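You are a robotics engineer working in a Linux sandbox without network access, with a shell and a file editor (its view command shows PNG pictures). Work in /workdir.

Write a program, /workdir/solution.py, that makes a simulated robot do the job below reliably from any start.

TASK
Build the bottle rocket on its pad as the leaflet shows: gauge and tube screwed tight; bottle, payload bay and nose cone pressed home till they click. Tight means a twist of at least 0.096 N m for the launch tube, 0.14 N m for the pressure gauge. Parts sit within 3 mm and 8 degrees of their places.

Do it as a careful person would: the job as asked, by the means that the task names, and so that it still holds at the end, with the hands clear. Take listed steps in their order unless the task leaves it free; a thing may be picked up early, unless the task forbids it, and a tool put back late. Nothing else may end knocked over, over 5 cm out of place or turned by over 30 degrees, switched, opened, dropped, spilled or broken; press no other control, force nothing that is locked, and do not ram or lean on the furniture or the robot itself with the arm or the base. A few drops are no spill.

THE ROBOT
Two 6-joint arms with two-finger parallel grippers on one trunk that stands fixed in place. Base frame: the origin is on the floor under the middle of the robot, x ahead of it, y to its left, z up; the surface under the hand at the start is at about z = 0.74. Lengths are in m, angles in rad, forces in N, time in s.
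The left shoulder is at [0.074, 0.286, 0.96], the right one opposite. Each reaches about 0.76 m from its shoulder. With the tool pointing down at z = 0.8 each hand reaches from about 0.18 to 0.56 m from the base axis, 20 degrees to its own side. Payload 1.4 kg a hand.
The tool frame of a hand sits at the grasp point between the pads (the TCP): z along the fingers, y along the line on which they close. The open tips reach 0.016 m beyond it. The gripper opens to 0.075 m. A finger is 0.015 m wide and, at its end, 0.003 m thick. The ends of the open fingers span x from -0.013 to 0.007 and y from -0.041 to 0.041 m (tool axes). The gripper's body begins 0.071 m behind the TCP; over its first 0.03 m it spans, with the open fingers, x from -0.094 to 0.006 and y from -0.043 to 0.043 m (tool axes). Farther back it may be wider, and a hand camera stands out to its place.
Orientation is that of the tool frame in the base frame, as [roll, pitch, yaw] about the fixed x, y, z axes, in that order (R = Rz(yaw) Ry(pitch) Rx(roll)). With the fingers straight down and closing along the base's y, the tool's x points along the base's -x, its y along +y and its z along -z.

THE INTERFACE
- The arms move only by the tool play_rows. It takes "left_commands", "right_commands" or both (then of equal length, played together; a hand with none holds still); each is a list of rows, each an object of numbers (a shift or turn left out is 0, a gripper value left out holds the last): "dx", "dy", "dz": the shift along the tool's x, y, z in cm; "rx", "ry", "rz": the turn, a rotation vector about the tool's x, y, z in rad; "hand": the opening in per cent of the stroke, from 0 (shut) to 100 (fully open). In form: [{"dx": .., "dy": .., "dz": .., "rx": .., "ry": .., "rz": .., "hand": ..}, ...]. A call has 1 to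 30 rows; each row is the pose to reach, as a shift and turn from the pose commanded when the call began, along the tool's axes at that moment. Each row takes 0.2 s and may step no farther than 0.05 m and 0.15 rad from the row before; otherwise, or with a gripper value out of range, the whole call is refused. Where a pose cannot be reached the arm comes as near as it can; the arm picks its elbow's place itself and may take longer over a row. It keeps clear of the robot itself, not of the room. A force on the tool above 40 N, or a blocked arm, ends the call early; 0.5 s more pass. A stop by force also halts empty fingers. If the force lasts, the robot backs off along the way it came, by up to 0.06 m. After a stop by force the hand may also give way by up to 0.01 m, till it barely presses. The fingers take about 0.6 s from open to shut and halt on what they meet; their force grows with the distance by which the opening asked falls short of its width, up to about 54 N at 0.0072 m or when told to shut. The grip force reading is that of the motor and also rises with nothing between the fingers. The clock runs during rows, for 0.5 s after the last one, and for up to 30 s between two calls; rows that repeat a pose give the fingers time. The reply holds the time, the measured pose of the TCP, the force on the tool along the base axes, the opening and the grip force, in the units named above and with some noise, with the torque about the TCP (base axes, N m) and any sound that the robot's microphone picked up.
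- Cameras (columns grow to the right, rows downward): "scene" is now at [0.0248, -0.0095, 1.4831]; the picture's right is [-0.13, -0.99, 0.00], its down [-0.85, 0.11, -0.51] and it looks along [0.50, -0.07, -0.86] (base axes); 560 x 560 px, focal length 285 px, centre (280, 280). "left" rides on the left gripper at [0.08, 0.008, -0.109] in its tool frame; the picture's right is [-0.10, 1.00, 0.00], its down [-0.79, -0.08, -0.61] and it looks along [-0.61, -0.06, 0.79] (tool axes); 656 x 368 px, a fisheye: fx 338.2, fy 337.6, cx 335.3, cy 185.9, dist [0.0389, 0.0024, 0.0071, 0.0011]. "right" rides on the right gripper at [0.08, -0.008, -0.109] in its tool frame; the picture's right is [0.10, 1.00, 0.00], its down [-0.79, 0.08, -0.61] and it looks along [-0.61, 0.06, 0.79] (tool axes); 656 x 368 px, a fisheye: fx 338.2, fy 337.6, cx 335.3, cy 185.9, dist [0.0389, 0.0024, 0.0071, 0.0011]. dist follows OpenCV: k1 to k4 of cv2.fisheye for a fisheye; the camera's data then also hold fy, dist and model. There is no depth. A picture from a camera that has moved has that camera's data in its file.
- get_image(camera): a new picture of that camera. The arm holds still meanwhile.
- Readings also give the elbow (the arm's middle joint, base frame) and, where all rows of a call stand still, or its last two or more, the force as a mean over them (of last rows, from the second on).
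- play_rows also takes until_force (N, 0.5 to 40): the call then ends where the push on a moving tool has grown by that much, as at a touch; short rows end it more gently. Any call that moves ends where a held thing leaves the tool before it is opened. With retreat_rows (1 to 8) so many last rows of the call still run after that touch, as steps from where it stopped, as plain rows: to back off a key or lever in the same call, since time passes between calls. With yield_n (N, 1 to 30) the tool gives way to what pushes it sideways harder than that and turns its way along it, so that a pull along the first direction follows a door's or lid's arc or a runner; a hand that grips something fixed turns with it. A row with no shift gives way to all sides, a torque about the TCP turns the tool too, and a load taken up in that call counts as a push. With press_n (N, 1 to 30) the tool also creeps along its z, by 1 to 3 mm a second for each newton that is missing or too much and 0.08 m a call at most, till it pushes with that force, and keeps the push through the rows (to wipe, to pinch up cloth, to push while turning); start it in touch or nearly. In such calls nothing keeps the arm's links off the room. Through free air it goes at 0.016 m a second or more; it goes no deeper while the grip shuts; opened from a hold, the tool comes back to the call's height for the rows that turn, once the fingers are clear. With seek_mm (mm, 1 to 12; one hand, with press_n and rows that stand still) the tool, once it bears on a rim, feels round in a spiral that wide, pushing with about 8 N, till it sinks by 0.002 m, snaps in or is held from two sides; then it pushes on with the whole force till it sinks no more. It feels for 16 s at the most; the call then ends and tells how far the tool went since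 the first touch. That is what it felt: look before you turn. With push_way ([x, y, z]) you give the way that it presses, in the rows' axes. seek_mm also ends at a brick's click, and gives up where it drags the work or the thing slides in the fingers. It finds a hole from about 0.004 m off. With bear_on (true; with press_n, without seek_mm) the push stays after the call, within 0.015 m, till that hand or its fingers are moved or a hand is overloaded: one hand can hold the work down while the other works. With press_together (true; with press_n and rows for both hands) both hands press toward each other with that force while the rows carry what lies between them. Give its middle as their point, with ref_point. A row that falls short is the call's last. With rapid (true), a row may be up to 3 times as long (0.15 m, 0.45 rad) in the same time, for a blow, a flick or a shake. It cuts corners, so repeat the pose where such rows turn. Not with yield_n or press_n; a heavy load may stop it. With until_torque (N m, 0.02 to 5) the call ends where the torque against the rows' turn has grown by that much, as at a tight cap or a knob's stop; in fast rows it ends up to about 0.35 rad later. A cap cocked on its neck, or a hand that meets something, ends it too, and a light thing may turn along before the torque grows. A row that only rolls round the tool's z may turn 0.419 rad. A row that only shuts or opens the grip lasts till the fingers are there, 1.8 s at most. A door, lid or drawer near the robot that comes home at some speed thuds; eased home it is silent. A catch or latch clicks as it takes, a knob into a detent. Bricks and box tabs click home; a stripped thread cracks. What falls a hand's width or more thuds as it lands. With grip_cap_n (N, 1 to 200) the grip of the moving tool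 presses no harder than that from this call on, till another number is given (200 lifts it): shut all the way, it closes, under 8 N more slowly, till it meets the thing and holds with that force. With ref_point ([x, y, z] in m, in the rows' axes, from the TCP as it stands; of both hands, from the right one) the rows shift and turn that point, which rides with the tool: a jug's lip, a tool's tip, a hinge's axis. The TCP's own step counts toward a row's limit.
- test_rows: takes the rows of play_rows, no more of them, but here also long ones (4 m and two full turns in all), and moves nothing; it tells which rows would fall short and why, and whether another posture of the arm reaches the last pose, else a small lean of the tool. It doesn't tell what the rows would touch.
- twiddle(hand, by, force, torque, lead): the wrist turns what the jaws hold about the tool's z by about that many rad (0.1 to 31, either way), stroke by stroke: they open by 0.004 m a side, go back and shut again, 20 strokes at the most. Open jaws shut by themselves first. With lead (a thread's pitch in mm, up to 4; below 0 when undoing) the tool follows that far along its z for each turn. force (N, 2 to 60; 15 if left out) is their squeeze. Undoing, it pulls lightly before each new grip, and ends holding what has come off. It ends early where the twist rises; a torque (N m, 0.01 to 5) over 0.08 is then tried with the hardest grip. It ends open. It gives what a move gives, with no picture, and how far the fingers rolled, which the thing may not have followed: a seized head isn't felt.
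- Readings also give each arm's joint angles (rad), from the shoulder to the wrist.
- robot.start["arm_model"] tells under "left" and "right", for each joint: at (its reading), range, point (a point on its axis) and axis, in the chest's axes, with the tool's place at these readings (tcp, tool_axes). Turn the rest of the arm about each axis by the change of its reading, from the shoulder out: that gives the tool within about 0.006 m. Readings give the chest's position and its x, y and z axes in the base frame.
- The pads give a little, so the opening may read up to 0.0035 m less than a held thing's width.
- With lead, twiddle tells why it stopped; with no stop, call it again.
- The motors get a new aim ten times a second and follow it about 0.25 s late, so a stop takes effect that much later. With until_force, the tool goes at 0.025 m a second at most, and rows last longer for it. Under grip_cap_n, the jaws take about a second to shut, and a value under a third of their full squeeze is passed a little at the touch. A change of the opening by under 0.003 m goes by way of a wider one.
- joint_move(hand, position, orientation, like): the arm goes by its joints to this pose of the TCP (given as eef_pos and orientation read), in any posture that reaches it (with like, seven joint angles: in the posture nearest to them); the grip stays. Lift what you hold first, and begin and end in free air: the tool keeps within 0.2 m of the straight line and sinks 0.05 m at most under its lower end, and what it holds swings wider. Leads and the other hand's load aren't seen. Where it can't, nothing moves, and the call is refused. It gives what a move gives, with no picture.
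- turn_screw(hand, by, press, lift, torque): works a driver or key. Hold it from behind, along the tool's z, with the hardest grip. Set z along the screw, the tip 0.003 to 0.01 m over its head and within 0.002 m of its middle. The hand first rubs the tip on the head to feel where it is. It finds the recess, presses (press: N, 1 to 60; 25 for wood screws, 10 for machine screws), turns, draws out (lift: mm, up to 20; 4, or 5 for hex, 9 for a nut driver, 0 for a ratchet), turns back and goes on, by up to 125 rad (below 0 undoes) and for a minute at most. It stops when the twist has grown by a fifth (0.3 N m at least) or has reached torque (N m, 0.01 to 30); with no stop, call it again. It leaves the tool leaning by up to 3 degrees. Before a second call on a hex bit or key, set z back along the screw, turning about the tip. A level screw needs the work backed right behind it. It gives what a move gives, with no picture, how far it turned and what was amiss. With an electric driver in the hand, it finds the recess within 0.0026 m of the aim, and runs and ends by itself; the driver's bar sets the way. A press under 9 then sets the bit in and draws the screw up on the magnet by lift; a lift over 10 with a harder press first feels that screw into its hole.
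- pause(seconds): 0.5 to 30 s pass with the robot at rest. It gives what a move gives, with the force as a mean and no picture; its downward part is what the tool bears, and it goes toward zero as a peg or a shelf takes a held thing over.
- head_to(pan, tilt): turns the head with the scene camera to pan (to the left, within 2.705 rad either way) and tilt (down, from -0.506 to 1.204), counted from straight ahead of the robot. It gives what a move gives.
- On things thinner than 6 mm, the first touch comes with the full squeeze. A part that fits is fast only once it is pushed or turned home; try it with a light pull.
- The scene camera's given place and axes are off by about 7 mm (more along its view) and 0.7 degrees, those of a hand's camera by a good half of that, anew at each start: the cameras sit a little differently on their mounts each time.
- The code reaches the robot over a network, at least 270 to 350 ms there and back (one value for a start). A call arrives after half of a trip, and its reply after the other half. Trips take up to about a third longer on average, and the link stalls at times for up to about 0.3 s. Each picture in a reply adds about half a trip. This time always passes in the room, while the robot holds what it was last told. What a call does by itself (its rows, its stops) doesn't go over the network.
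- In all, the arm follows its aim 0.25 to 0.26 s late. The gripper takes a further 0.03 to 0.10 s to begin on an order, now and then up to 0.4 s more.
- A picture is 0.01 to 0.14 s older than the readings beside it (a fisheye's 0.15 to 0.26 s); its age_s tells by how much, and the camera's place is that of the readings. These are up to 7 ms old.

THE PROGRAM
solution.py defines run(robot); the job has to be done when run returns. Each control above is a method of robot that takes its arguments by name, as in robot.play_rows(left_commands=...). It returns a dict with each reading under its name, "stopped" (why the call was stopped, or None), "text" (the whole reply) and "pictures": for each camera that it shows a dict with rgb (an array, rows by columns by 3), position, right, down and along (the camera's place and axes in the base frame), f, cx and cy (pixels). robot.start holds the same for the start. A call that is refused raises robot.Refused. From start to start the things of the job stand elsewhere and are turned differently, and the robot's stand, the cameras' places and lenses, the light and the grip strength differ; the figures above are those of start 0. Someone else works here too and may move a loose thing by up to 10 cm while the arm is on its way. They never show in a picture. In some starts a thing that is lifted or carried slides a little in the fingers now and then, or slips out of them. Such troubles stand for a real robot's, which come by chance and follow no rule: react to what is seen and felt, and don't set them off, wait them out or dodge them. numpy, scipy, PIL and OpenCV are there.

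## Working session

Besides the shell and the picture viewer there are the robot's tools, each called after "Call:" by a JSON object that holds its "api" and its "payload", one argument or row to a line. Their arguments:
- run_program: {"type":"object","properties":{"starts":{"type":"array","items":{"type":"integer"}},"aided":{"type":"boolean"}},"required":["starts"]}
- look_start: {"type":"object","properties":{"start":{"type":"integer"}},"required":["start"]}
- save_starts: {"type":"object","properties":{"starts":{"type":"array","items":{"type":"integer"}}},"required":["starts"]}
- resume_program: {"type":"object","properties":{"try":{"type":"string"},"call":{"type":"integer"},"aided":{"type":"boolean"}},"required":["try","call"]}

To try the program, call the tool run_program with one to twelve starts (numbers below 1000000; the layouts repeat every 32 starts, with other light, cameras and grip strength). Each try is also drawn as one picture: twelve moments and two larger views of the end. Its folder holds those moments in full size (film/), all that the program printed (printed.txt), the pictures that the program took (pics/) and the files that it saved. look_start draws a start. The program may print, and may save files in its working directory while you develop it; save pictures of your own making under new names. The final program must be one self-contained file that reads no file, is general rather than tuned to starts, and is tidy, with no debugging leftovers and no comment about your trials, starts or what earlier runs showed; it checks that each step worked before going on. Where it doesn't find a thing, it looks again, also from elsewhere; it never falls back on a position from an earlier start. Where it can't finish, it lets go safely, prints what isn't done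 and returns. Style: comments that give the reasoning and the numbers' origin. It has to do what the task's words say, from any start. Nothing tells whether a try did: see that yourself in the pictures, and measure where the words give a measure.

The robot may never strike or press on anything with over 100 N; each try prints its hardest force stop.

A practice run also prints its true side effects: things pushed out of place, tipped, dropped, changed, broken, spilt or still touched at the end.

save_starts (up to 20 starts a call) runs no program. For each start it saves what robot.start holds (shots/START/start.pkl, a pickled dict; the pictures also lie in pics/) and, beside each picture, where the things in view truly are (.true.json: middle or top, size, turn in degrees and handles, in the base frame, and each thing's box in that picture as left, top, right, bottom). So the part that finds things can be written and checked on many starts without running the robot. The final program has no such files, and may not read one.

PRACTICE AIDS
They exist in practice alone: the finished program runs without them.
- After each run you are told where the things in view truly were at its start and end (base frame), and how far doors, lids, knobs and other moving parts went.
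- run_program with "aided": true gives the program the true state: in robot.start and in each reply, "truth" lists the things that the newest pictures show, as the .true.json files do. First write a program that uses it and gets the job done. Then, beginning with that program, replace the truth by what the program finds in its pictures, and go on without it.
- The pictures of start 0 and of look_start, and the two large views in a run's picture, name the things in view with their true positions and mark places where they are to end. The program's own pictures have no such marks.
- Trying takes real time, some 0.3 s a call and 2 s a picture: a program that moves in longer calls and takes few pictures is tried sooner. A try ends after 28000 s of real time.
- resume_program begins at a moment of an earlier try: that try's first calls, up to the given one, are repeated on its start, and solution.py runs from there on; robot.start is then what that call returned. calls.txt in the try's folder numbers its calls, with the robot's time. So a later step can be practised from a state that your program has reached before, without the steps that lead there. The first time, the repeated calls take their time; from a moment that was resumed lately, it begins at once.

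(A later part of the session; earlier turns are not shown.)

```bash
cd /workdir && wc -l src/*.py && cat src/m_job.py
```

```text
   141 src/a_base.py
   164 src/b_shape.py
   127 src/c_parts.py
    71 src/d_arm_model.py
   189 src/e_world.py
   257 src/f_view.py
   415 src/g_sight.py
   154 src/h_space.py
   122 src/i_arm.py
   377 src/j_plan.py
   146 src/k_scout.py
   318 src/l_hands.py
   346 src/m_job.py
  2827 total


# ---------------------------------------------------------------------------
# The job
# ---------------------------------------------------------------------------

# The leaflet's steps: the part, its base, the height of its seat over the base's foot, and its fit.
# The squeezed seal rubs on the tube, and an arm that meets resistance gives way outward, which would
# roll the seal's near side up onto the tube's chamfer. So it is brought down 2 mm short.
STEPS = [('gauge', 'stud', 0, Fit(0.0115, 0.0115, 0.0015, rests=0.006)),
         ('tube', 'socket', 0.004, Fit(0.016, 0.016, 0.0015, rests=0.006)),
         ('seal', 'tube', 0.016, Fit(0.079, 0.079, 0.001, rests=0.068, push=0, shove=0, short=0.002)),
         ('collar', 'tube', -0.004, Fit(0.028, 0.099, 0.0012)),
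         ('can', 'collar', 0.038, Fit(0.008, 0.061, 0.0012)),
         *[('fin', 'can', 0, Fit(0.0443, 0.052, 0.0006, push=0, shove=3))] * 4,
         ('bottle', 'tube', 0.024, Fit(0.071, 0.073, 0.001, push=7, snaps=True)),
         ('bay', 'bottle', 0.117, Fit(0.022, 0.022, 0.001, push=7, snaps=True)),
         ('ballast', 'bay', 0.0245, Fit(0.008, 0.008, 0.0015, push=1)),
         ('chute', 'ballast', 0.013, Fit(0.005, 0.007, 0.0015, push=1)),
         ('nose', 'bay', 0.024, Fit(0.0086, 0.0475, 0.001, push=7, snaps=True))]
LATE_PARTS = ('bottle', 'bay', 'ballast', 'chute', 'nose')
PITCH = 0.002
THREADS = dict(gauge=0.4, tube=0.28)
ANY_TURN = np.arange(0, TURN, SPIN_STEP)


class Job(Hands):
    def work(self):
        self.survey()
        self.persist(self.look_ahead)
        for number, step in enumerate(STEPS):
            if done(self, number, step[0]): continue #DEV
            mark(self) #DEV
            self.persist(self.add, *step)
            if step[0] in ('fin', 'bottle', 'nose') and not self.free_rails():
                self.persist(self.square_fins, (2 if step[0] == 'fin' else 4) * DEG)

    def persist(self, task, *arguments):
        for self.world.setbacks in range(10):
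            try:
                return task(*arguments)
            except Trouble as trouble:
                note('TROUBLE', trouble) #DEV
                last = trouble
                with contextlib.suppress(Trouble):
                    self.recover()
        raise last

    def recover(self):
        """Get the hands free of whatever went wrong."""
        thing = self.held()
        if thing and (thing.built or thing.screwed or self.has_clicked(thing.seat)):
            self.let_go(thing.seat)
        elif thing:
            thing.parent.ease()
            self.lift(thing, 0)

    def add(self, kind, base_kind, height, fit):
        """Fetch a part and fit it."""
        base, held = self.parts[base_kind], self.held()
        # After setbacks a new grip may do better.
        if held and (held.kind != kind or self.world.setbacks % 3 == 2 or self.can_is_cocked()):
            self.set_aside(held)
        self.rotate_can(0)
        thing = self.held() or self.parts.get(kind) or self.next_fin()
        note(f'=== {kind}') #DEV
        seat = thing.seat if thing.seat and thing.seat.base is base else None     # of an earlier attempt
        if seat and not thing.found and kind not in THREADS and not fit.snaps:
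            with contextlib.suppress(Trouble):
                return self.check_seat(seat)
        self.seek(thing)
        if seat and thing.parent is base:
            low = seat.height() < fit.rests + 0.005
            if low and kind in THREADS:
                return self.screw(seat)
            if low and fit.snaps and self.world.setbacks % 4:
                self.take_in_place(seat, DEG)
                self.press_down(seat)
                return self.finish(seat)
            if self.shows_home(seat):
                return self.confirm(seat)

        def goals(router):
            if kind == 'fin':
                return ([router.station(base.pose() @ rail, base, fit) for rail in self.free_rails()]
                        + ([] if router.in_hand else self.turned_rails(router, fit)))
            return [router.station(base.pose() @ frame(height * UP), base, fit, ANY_TURN, kind in THREADS)]

        thing.screwed = False
        seat = self.bring(thing, goals)
        return self.screw(seat) if kind in THREADS else self.finish(seat)

    def finish(self, seat):
        clicked = self.has_clicked(seat)
        self.let_go(seat)
        self.confirm(seat, clicked)

    def bring(self, thing, goals):
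        """Take a thing to one of the stations that goals(router) gives, by way of other places if
        need be, and lower it there. Returns its seat; it is still held."""
        for _ in range(14):
            self.seek(self.parts['pad'])
            self.seek(thing)
            leg = self.next_leg(thing, goals)
            if leg.cost == np.inf:
                self.make_room(thing)
                continue
            note(f'leg {leg.cost:.1f} {leg.arm.name} tilt {math.degrees(math.acos(-leg.grip.pose[2, 2])):.0f}', 'goal' if leg.end is leg.goal else 'air' if leg.meeting else leg.end.pose[:3, 3] * 100) #DEV
            if leg.goal.turn:
                self.rotate_can(leg.goal.turn)
            elif thing.parent not in self.arms:
                self.take(thing, leg.arm, leg.grip, leg.taken_at)
                self.lift(thing)
            elif leg.meeting:
                self.hand_over(thing, *leg.meeting)
            else:
                base, pose = leg.end.base, spun(leg.end.pose, leg.left_at)
                seat = Seat(thing, base, inv(base.pose()) @ pose if base else pose, leg.end.fit)
                self.lower(seat)
                if leg.end is leg.goal:
                    return seat
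                self.let_go(seat)
        raise Trouble(f'the {thing.kind} has been set down time and again')

    def next_leg(self, thing, goals):
        """Plan a thing's route. Odd grips are thought of only if the good ones won't do well."""
        router = Router(self.world, thing, self.grip if thing.parent in self.arms else None)
        leg = router.route(goals(router))
        if router.in_hand or leg.cost < 5 * LEG_COST:
            return leg
        router = Router(self.world, thing, odd=True)
        return min(leg, router.route(goals(router)), key=lambda leg: leg.cost)

    def loose_parts(self):
        return [t for t in self.world.things if t.found and t.parent is None and t.kind not in FURNITURE]

    def can_take(self, thing):
        return any(Router(self.world, thing, odd=odd).source().cost.min() < 8 for odd in (False, True))

    def make_room(self, thing):
        """Set aside a part that keeps the hands from a thing, or else draw the thing nearer."""
        for other in sorted(self.loose_parts(), key=lambda t: norm(t.place() - thing.place()))[:5]:
            if other is not thing and not self.held():
                other.found = False
                helps = self.can_take(thing)
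                other.found = True
                if helps and not self.can_take(thing) and self.can_take(other):
                    return self.set_aside(other)
        self.rake(thing)

    def look_ahead(self):
        """Set aside the parts that the finished rocket would shut in."""
        rocket = self.parts['rocket']
        for thing in filter(None, [self.held(), *self.loose_parts()]):
            rocket.found = True
            shut_in = thing.kind in LATE_PARTS and not self.can_take(thing)
            rocket.found = False
            if thing.parent in self.arms or shut_in and self.can_take(thing):
                self.set_aside(thing)

    def set_aside(self, thing):
        """Put a part well clear of the rocket, of the robot, and of the ways to the farthest parts."""
        note(f'=== aside {thing.kind}') #DEV
        avoid = [np.linspace(self.parts['socket'].place(), (0.15, 0, TABLE), 9)]
        avoid += [np.linspace(shoulder(np.sign(t.place()[1])), t.place(), 20)[8:]
                  for t in self.loose_parts() if t is not thing and t.place()[0] > 0.62]

        def goals(router):
            stations = [station for more in router.relays() for station in more if not station.giver]
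            for station in stations:
                apart = norm((np.vstack(avoid) - station.pose[:3, 3])[:, :2]).min()
                station.cost += 0 if station.base else (max(0.2 - apart, 0) / 0.03) ** 2
            return stations

        self.let_go(self.bring(thing, goals))

    def shows_home(self, seat):
        """Whether the last look found a thing in its seat: within the task's 3 mm, and upright."""
        there = seat.there()
        note(f'home? {seat.thing.kind}', there[:3, 3] * 1e3, 'lean %.1f' % (lean(there) / DEG), 'score %.2f' % self.world.scores.get(seat.thing, np.nan)) #DEV
        return self.world.scores.get(seat.thing, 0) > 0.13 and abs(there[2, 3]) < 0.003 and lean(there) < COCKED

    def confirm(self, seat, felt=False):
        """Count a part as built if it has been felt to be fast in its seat, or shows there.
        If it doesn't at once, each hand in turn goes to have a better look."""
        thing, lookouts, views = seat.thing, list(self.arms), []
        while not (self.shows_home(seat) or felt):
            if not lookouts:
                self.doubt(thing)
                if not thing.found:
                    self.world.find(thing, views, 0.4)
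                    note('  find', thing.kind, self.world.polls, thing.parent and thing.parent.kind) #DEV
                raise Trouble(f'the {thing.kind} does not sit in its place')
            self.lend_an_eye(lookouts.pop(), thing, [])
            views += self.look_closely(thing)
        thing.put(seat.base, spun(seat.local, heading(seat.there()[:3, 0])), six(0.4, 0.4, 0.6, 0.4, 0.4, 1))
        thing.built = True

    def check_seat(self, seat):
        """See whether a part that is not in a hand has dropped into its seat."""
        thing = seat.thing
        thing.put(seat.base, seat.local, six(0.8, 0.8, 3, 1.5, 1.5, 1.5))
        thing.found = True
        self.world.scores.pop(thing, None)
        self.confirm(seat)

    def screw(self, seat):
        """Turn a part clockwise, stroke by stroke, until two strokes running find it tight."""
        thing = seat.thing
        note(f'=== screw {thing.kind}') #DEV
        thing.screwed = True
        if thing.parent in self.arms:
            self.park(self.other(thing.parent))
            self.stroke(seat, self.room_to_turn(thing))
            self.let_go(seat)
            mark(self) #DEV
        arm, grip, spin, angle = Router(self.world, thing).swing(-TURN)
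        self.take(thing, arm, grip, spin)
        total, was_tight = 0, False
        while True:
            went, tight = self.stroke(seat, angle)
            total -= went
            note(f'total {total / TURN:.2f}') #DEV
            self.leave(seat)
            if tight and was_tight or total > 5 * TURN:
                break
            was_tight = tight
            arm.follow(self.arc(arm, thing.pose() @ grip.pose, thing.pose(), -went), 0.02)
            self.look(arm, thing)
            note('height %.1f' % (1e3 * seat.height())) #DEV
            arm.settle(spun(thing.pose(), -went) @ grip.pose)
            self.shut(thing, arm, grip, -went)
        self.draw_back(arm, thing)
        if not tight:
            raise Trouble(f'the {thing.kind} does not get tight')
        self.confirm(seat, total > 1.2 * TURN)

    def stroke(self, seat, angle):
        """Turn a held part by up to angle. Returns how far it went, and whether it is tight."""
        arm, axis = seat.thing.parent, seat.base.pose()
        start = shifted(arm.tool, -0.003 * UP)
        free = arm.follow(self.arc(arm, start, axis, angle, -angle / TURN * PITCH), 0.012, until_torque=0.15)
        went = stop = self.turned(start, arm.tool, angle / 2)
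        note(f'stroke {went:.2f} of {angle:.2f} M', (arm.moment * 100), 'F', arm.force, 'lag %.0f' % (arm.roll_lag() * 1e3)) #DEV
        if free or arm.stopped == 'out of reach' and went < -0.3:
            return went, False
        arm.lead[3:] = 0
        aim, upright = went, -arm.tool[2, 2]
        while aim > max(angle - 0.1, stop - 0.7):
            aim -= 0.05 if arm.roll_lag() < 0.015 else 0.025
            arm.line(shifted(swung(start, axis[:3, 3], rot_z(aim)), aim / TURN * PITCH * UP))
            went = self.turned(start, arm.tool, angle / 2)
            note(f'  step {aim:.3f} {went:.3f} M', (arm.moment * 100), 'F', arm.force, 'lag %.0f' % (arm.roll_lag() * 1e3)) #DEV
            if arm.roll_lag() > 0.01 + 0.09 * THREADS[seat.thing.kind] * upright:
                return went, True
        return went, False

    def room_to_turn(self, thing):
        router = Router(self.world, thing, self.grip)
        costs = router.costs(spun(thing.pose(), -np.arange(1, 19) * SPIN_STEP), 0)[self.arms.index(thing.parent), :, -1]
        return -SPIN_STEP * max(np.cumprod(costs < costs[0] + 2.5).sum(), 1)

    def free_rails(self):
        taken = [fin.local[:3, 3] for fin in self.world.fins if fin.built]
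        return [rail for rail in RAILS if all(norm(rail[:3, 3] - p) > 0.02 for p in taken)]

    def next_fin(self):
        """One that has gone astray, else the nearest: its slot is then free for passing on the far ones."""
        return min((fin for fin in self.world.fins if not fin.built),
                   key=lambda fin: fin.place()[0] * (fin.known() and fin.parent is not self.parts['can']))

    def turned_rails(self, router, fit):
        """The stations that a fin could go to if the can, which is loose, were turned first."""
        can, rails = self.parts['can'], self.free_rails()
        saved, options = can.local, []
        askew = heading((inv(self.parts['pad'].pose()) @ can.pose())[:3, 0])
        for facing in np.arange(0, TURN, 15 * DEG) - askew:
            turn, rail = min(((wrap(facing - heading(rail[:3, 0])), rail) for rail in rails), key=lambda p: abs(p[0]))
            can.local = spun(saved, turn)
            station = router.station(can.pose() @ rail, can, fit)
            station.cost += 1 + 0.2 * abs(turn) + 0.3 * (abs(wrap(askew + turn, TURN / 4)) > 0.1)
            station.turn = turn * (abs(turn) > 0.1)
            options.append(station)
        can.local = saved
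        return options

    def can_is_cocked(self):
        return self.parts['can'].built and lean(self.parts['can'].local) > COCKED

    def rotate_can(self, angle):
        """Turn the can on the collar, and set it upright if it isn't."""
        can, collar, seat = self.parts['can'], self.parts['collar'], self.parts['can'].seat
        while (cocked := self.can_is_cocked()) or abs(angle) > 1.5 * DEG:
            note(f'turn can {angle / DEG:.0f} {cocked}') #DEV
            arm, part = self.take_in_place(seat, angle or DEG)
            if cocked:
                arm.settle(seat.tool(0.01))
                arm.press(seat.tool(0), can.place(), 3)
            start = arm.tool
            arm.follow(self.arc(arm, start, collar.pose(), part), 0.012)
            arm.settle(swung(start, collar.place(), rot_z(part)))
            angle -= self.turned(start, arm.tool, part)
            self.let_go(seat)
            self.confirm(seat)

    def square_fins(self, within):
        """See that the fins stand square to the pad, as the leaflet shows them. The can is loose, and
        whatever rubs on it turns it."""
        can, turns = self.parts['can'], np.arange(-40, 50, 5) * DEG
        for idle in self.arms * 3:
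            views = [self.look(arm, self.parts['pad']) for arm in self.arms if not arm.parked]
            scores = np.array([self.world.poll(can, spun(can.pose(), turn), views)[0] for turn in turns])
            if scores.max() < SEEN or not scores.all():     # the fins are not well in view
                self.lend_an_eye(idle, can, [])
                continue
            turn = turns[np.argmax(scores - 0.1 * abs(turns))]
            self.world.anchor(can, can.parent, spun(can.local, turn), six(0.4, 0.4, 0.6, 0.4, 0.4, 4), views)
            askew = wrap(heading((inv(self.parts['pad'].pose()) @ can.pose())[:3, 0]), TURN / 4)
            note(f'askew {askew / DEG:.1f}') #DEV
            if abs(askew) < within:
                return
            self.rotate_can(-askew)

    def wind_up(self):
        """Put down what is still held, and get the hands clear."""
        for _ in range(3):
            with contextlib.suppress(Trouble):
                self.recover()
                if self.held():
                    self.set_aside(self.held())
        for arm in self.arms:
            with contextlib.suppress(Trouble):
                self.park(arm)

    def missing(self):
        return [thing.kind for thing in self.world.things
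                if thing.kind in HOLDS and not thing.built]


def run(robot):
    job = Job(robot)
    try:
        job.work()
    except Trouble as trouble:
        print(f'Given up, because {trouble}. Not fitted: {", ".join(job.missing()) or "nothing"}.')
    job.wind_up()
```

```bash
cd /workdir && cat src/l_hands.py
```

```text
# ---------------------------------------------------------------------------
# Taking, lowering, turning and letting go
# ---------------------------------------------------------------------------

@dataclass
class Seat:
    """The place that a thing is to take: at local on a base, or in the room if there is none."""
    thing: Thing
    base: Thing
    local: np.ndarray
    fit: Fit
    aside: np.ndarray = 0       # where it is being tried, counted from where it seems to be

    def pose(self):
        return self.base.pose() @ self.local if self.base else self.local

    def there(self):
        """The thing's pose, counted from the seat."""
        return inv(self.pose()) @ self.thing.pose()

    def height(self):
        return self.there()[2, 3]

    def tool(self, height):
        """Where the tool is when the thing that it holds is so high over the seat."""
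        T = shifted(self.pose() @ frame(height * UP), self.aside) @ inv(self.thing.local)
        near = unit(np.cross(T[:3, 1], UP))
        return shifted(T, self.fit.short * near * np.sign(near @ (shoulder(self.thing.parent.side) - T[:3, 3])))

    def haunts(self):
        """Poses on the base in which a thing that is missed may turn up: home, or caught on the mouth."""
        poses = [shifted(self.local, height * UP) for height in (0, self.fit.mouth) if self.base]
        if self.base and self.thing.kind == 'seal':     # it cants, and jams with its low side on the tube
            poses += [self.local @ frame((self.fit.mouth - 0.004) * UP, rot(22 * DEG * level(a * DEG)))
                      @ frame(-self.thing.shape.centre) for a in range(0, 360, 45)]
        return poses

    def guesses(self):
        """Offsets at which to try the thing: a sunflower spiral, whose points lie evenly a play apart."""
        return [0.75 * self.fit.play * math.sqrt(k) * level(2.4 * k) for k in range(12)]


class Hands(Scout):
    def __init__(self, robot):
        super().__init__(robot)
        self.grip = None    # the grip that was taken last
        for thing in self.parts['tube'], *self.world.fins:
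            thing.seat = Seat(thing, thing.parent, thing.local, INTO_RACK)

    def held(self):
        return next((thing for thing in self.world.things if thing.parent in self.arms), None)

    @staticmethod
    def holds(arm, grip):
        """Whether the fingers have stopped where the thing's width should stop them."""
        return abs(arm.gap - grip.width) < min(0.003, 0.6 * grip.width)

    def take(self, thing, arm, grip, spin):
        """Close the hand on a thing. It is looked at on the way, as it may have been moved."""
        planned = thing.pose()

        def aim(back, up=0):
            return shifted(spun(thing.pose(), spin) @ grip.pose @ frame([0, 0, -back]), up * UP)

        # Fingers that stand on the table can't be steered, so the hand is brought in line above it.
        balls = placed(aim(0), hand_balls(grip.opening))
        over = max(self.world.ground(thing.place()) + 0.0045 - (balls[:, 2] - balls[:, 3]).min(), 0)
        # A pale part hardly shows against the wall. So it takes proof of absence to doubt a part that is
        # in a holder, and ever more to doubt a loose one again.
        needed = UNSEEN if thing.parent else 0.2 - 0.1 * min(self.world.setbacks, 3)
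        arm.opening = grip.opening
        self.travel(arm, aim(grip.back))
        for back in (grip.back, 0):
            self.look(arm, thing)
            if thing.parent not in self.arms and self.world.scores.get(thing, 1) < needed:
                self.doubt(thing)
                raise Trouble(f'the {thing.kind} is not where it was')
            if norm(offset(planned, thing.pose()) / six(15, 15, 15, 20, 20, 20)) > 1:
                raise Trouble(f'the {thing.kind} has moved')
            if back:
                arm.settle(aim(back), 0.002, 0.004, 2)
                arm.line(aim(0.012, over))
                arm.trim(aim(0.012, over))
            arm.settle(aim(0, over), pace=0.004)
        if over > 0.003:
            arm.press(aim(0), thing.place(), 2.5)      # the table sets the height better than the joints can
        elif over > 0.001:
            arm.line(aim(0, -over / 2), 0.004)
        self.shut(thing, arm, grip, spin)

    def take_in_place(self, seat, angle):
        """Take hold of a part where it sits. Returns the arm, and how much of angle it can turn it by."""
        arm, grip, spin, part = Router(self.world, seat.thing).swing(angle)
        self.take(seat.thing, arm, grip, spin)
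        seat.local, seat.aside = spun(seat.local, heading(seat.there()[:3, 0])), 0
        return arm, part

    def doubt(self, thing):
        """Have a thing sought anew, unless it is in a hand or part of the rocket."""
        if thing.known() and thing.parent not in self.arms and not thing.built:
            thing.missed_at += [thing.middle()] * (thing.parent is None)
            self.world.lose(thing)

    def shut(self, thing, arm, grip, spin):
        arm.grip(grip.shut, SQUEEZE[thing.kind])
        note(f'gap {arm.gap * 1e3:.1f}') #DEV
        thing.touched, arm.heard = True, ''
        if not self.holds(arm, grip):
            self.release(arm, grip)
            self.doubt(thing)
            raise Trouble(f'the {thing.kind} is not well between the fingers')
        # The pads centre the thing between them and square it to their faces.
        seen, meant = inv(arm.tool) @ spun(thing.pose(), spin), inv(grip.pose)
        point = carry(meant, grip.point)
        local = shifted(swung(meant, point, rot_y(offset(meant, seen)[4])),
                        (carry(seen, grip.point) - point) * [1, 0, 1])
        for rider in self.world.things:
            if rider.parent is thing:
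                rider.local = frame(R=rot_z(-spin)) @ rider.local
        thing.put(arm, local, six(1, 0.4, 1, 0.7, 2, 0.7), point)
        self.grip = grip

    @staticmethod
    def release(arm, grip):
        arm.grip(grip.opening)
        arm.line(arm.tool @ frame([0, 0, -grip.back]), 0.012)

    def rake(self, thing):
        """Draw a part nearer with the fingertips, which reach farther out than they can grip."""
        upright = thing.parent is None and lean(thing.pose()) < COCKED
        hook = upright and thing.kind in HOLLOWS and Router(self.world, thing).hook()
        if not hook:
            self.doubt(thing)
            raise Trouble(f'no way to bring the {thing.kind} to its place')
        arm, tool, pull = hook
        note(f'=== rake {thing.kind}') #DEV
        arm.opening = 0
        self.travel(arm, shifted(thing.pose() @ tool, 0.02 * UP))
        for height in (0.02, 0.01):
            self.look(arm, thing)
            arm.settle(shifted(thing.pose() @ tool, height * UP))
        # Sent 5 mm too low, the tips bear on the part with some 2 N.
        start = shifted(thing.pose() @ tool, -0.005 * UP)
        arm.line(start, 0.004)
        arm.follow(arm.reach([shifted(start, k * pull) for k in np.linspace(0, 1, 8)]), 0.006)
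        arm.line(shifted(arm.tool, 0.04 * UP))
        self.world.lose(thing)

    def hand_over(self, thing, tool, grip, spin):
        """Hold a thing out at a pose of the tool, and take it from there with the other hand."""
        giver, held_by = thing.parent, self.grip
        self.travel(giver, tool)
        self.watch(thing)
        self.take(thing, self.other(giver), grip, spin)
        self.release(giver, held_by)
        self.park(giver)
        self.watch(thing)

    def watch(self, thing, base=None):
        """Look at a held thing, and at its base. It may have slid up or down the pads, or tipped."""
        arm, grip, before = thing.parent, self.grip, thing.local
        gone = not self.holds(arm, grip)
        if not gone:
            up = arm.tool[2, :3]
            thing.blur(six(0.2, 0.1, 0.6, 0.1, 0.7, 0.1), carry(thing.local, grip.point),
                       rot_y(math.atan2(up[0], up[2])))
            self.look_closely(thing, *[base] * bool(base))
            # The fingers don't close on the seal's going, so only the pictures tell of that.
            slid = norm(carry(grip.pose @ thing.local, grip.point) - grip.point)
            gone = thing.kind == 'seal' and (self.world.scores.get(thing, 1) < 0.13 or slid > 0.01)
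        if gone:
            self.world.lose(thing)
            self.release(arm, grip)
            raise Trouble(f'the {thing.kind} is no longer between the fingers')
        if base and self.world.scores.get(base, 1) < UNSEEN:
            if self.world.scores.get(self.parts['pad'], 1) < SEEN:
                self.doubt(self.parts['pad'])
            raise Trouble(f'the {base.kind} is not where it was')
        if base and base.built and lean(base.local) > COCKED:
            raise Trouble(f'the {base.kind} has been cocked')
        if base and (self.world.scores.get(thing, 1) < 0.1 or norm(offset(before, thing.local)[3:]) > 10 * DEG):
            raise Trouble(f'the {thing.kind} does not sit in the hand as it did')

    def lift(self, thing, height=LIFT):
        """Lift a held thing; if it is still on its seat, then until it is clear of that."""
        arm, seat = thing.parent, thing.seat
        if seat and norm(seat.there()[:2, 3]) < 0.025:
            height = max(height, seat.fit.clear + HOVER - seat.height())
        arm.line(shifted(arm.tool, (height + 2 * SAG) * UP), 0.01)
        self.watch(thing)

    def lower(self, seat):
        """Bring a held thing over its seat and down into it. Where it meets a rim, it is lifted
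        off and tried a little to one side: the joints stick too much for it to be rubbed in."""
        thing, fit, arm = seat.thing, seat.fit, seat.thing.parent
        arm.heard = ''
        self.travel(arm, seat.tool(fit.clear + HOVER))
        self.watch(thing, seat.base)
        thing.seat = seat
        start = fit.gate() + 0.0115
        for height in np.linspace(fit.clear + 0.014, start, 2 + int((fit.clear - fit.gate()) / 0.02)):
            arm.line(seat.tool(height))
            arm.trim(seat.tool(height), 0.7)
        if seat.base:
            down = (fit.rests - seat.height()) * UP
            self.lend_an_eye(arm, thing, [down, down - self.grip.back * arm.tool[:3, 2], 0.02 * UP])
        for seat.aside in seat.guesses():
            sunk = self.sink(seat, start) and self.press_down(seat)
            if seat.base and seat.base.built:
                seat.base.blur(six(0.7, 0.7, 0.2, 0.3, 0.3, 4))     # rubbing may have dragged it round
            if sunk or not seat.base or self.has_clicked(seat):
                return
            # On turning back, the joints' friction swallows 8 to 14 mm of the command.
            arm.line(seat.tool(start + 0.015), 0.01)
            arm.line(seat.tool(start))
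            # Meeting the rim may have pushed it askew.
            thing.blur(six(1, 0.1, 1.5, 0.3, 4, 0.3), carry(thing.local, self.grip.point))
        raise Trouble(f'the {thing.kind} does not go in')

    def sink(self, seat, asked):
        """Lower a thing from the height to which it has been sent, for as long as it follows, and steer
        its foot to the seat's axis on the way. Returns whether it has got past the mouth.

        The steps are even, since each change of pace shifts the sticking joints by up to 2 mm."""
        thing, fit, arm = seat.thing, seat.fit, seat.thing.parent
        behind = 0
        note(f'aligned {thing.kind} aside', seat.aside * 1e3) #DEV
        for i in itertools.count():
            if i in (0, 2) and seat.base:
                self.watch(thing, seat.base)
            before = seat.height()
            if before < fit.rests + 0.001:
                break
            step = 0.008 if before < fit.mouth - 0.004 else np.clip(2 * fit.play, 0.0018, 0.004)
            step = min(step, before - fit.rests + 0.001)
            asked -= step
            arm.line(seat.tool(asked), 0.006)
            height = seat.height()
            aim = seat.tool(height)
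            note(f'  to {asked * 1e3:.1f} h {height * 1e3:.1f} off', (thing.place() - (aim @ thing.local)[:3, 3])[:2] * 1e3, offset(aim, arm.tool)[3:] / DEG, 'F', arm.force, arm.heard) #DEV
            if (seat.base and fit.mouth - 0.015 < height < fit.gate() + 0.002
                    and norm(carry(aim, thing.local[:3, 3]) - thing.place()) > 0.0045):
                return False        # it is sliding down the outside
            # In free air, too, the hand sticks now and then for up to 7 mm of the command. So falling
            # behind counts only at heights where there is something to meet.
            may_meet = thing.kind != 'seal' and (height < fit.mouth + 0.003 or abs(height - fit.gate()) < 0.003)
            behind = max(behind + step - (before - height), 0) * may_meet
            if before - height < 0.4 * step and (behind > 0.006 or height - asked > 0.014):
                break
            if behind < 0.0035 and before > fit.mouth - 0.001:
                # Each step lands some 0.5 mm astray, so ever less is made of a single miss.
                arm.trim(aim, max(0.8 - 0.15 * i, 0.35) * np.array([1, 1, 0, 0.5, 0.5, 0.5]), thing.place())
        return seat.height() < max(fit.mouth - 0.003, fit.rests + 0.003)

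    def press_down(self, seat):
        """Press a thing on for as long as it gives. Returns whether it has gone all the way."""
        thing, fit, arm = seat.thing, seat.fit, seat.thing.parent
        for _ in range(10):
            before = seat.height()
            force = fit.push if before < fit.rests + 0.002 else fit.shove
            if force:
                arm.press(seat.tool(before), thing.place(), force)
                note(f'  press h {seat.height() * 1e3:.1f} off', offset(seat.tool(seat.height()), arm.tool) / six(*[1] * 6), 'F', arm.force, arm.heard) #DEV
            if seat.height() > before - 0.0015:
                break
        return self.click_home(seat) if fit.snaps else not fit.shove or seat.height() < fit.rests + 0.004

    @staticmethod
    def has_clicked(seat):
        """Whether the part that is held over a seat has been heard to snap into it."""
        return seat and seat.fit.snaps and 'snap' in seat.thing.parent.heard

    def click_home(self, seat):
        """Press a part ever harder until it has clicked and is down. Returns whether it is.

        A pull would tell nothing: the rocket stands loose on its tube and would come along."""
        thing, arm = seat.thing, seat.thing.parent
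        for force in (11, 16, 22):
            if seat.height() > 0.012 or self.has_clicked(seat) and seat.height() < 0.0015:
                break
            arm.press(seat.tool(seat.height()), thing.place(), force)
            note(f'  click {force} h {seat.height() * 1e3:.1f} F', arm.force, arm.heard) #DEV
        return seat.height() < (0.006 if self.has_clicked(seat) else 0.002)

    def let_go(self, seat):
        """Open the hand, draw it back, and see where the thing has come to rest."""
        arm = seat.thing.parent
        arm.ease()
        self.leave(seat)
        self.draw_back(arm, seat.thing)

    def draw_back(self, arm, thing):
        arm.line(arm.tool @ frame([0, 0, -self.grip.back]), 0.012)
        self.look_closely(thing)

    def leave(self, seat):
        """Open the hand. The thing is taken to stay upright over its seat, turned as it was held."""
        there = seat.there()
        seat.thing.parent.grip(self.grip.opening)
        if seat.base:
            shift, sigma = np.clip(there[2, 3], 0, 0.006) / 2 * UP, six(0.8, 0.8, 4, 1.5, 1.5, 1.5)
        else:
            shift, sigma = seat.local[:3, :3] @ there[:3, 3] * [1, 1, 0], six(2, 2, 0.1, 0, 0, 2)
        seat.thing.put(seat.base, spun(shifted(seat.local, shift), heading(there[:3, 0])), sigma)

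    @staticmethod
    def arc(arm, start, axis, angle, sink=0.0):
        """The joint readings that swing the tool from start about the z of axis, sinking on the way."""
        shares = np.linspace(0, 1, int(abs(angle) / 0.05) + 2)[1:]
        return arm.reach([shifted(swung(start, axis[:3, 3], rot(axis[:3, 2] * angle * k)), -sink * k * UP)
                          for k in shares])

    @staticmethod
    def turned(start, end, about):
        """The turn about the upright from one pose to another; it is taken to be near about."""
        return wrap(heading((end @ inv(start))[:3, 0]) - about) + about
```

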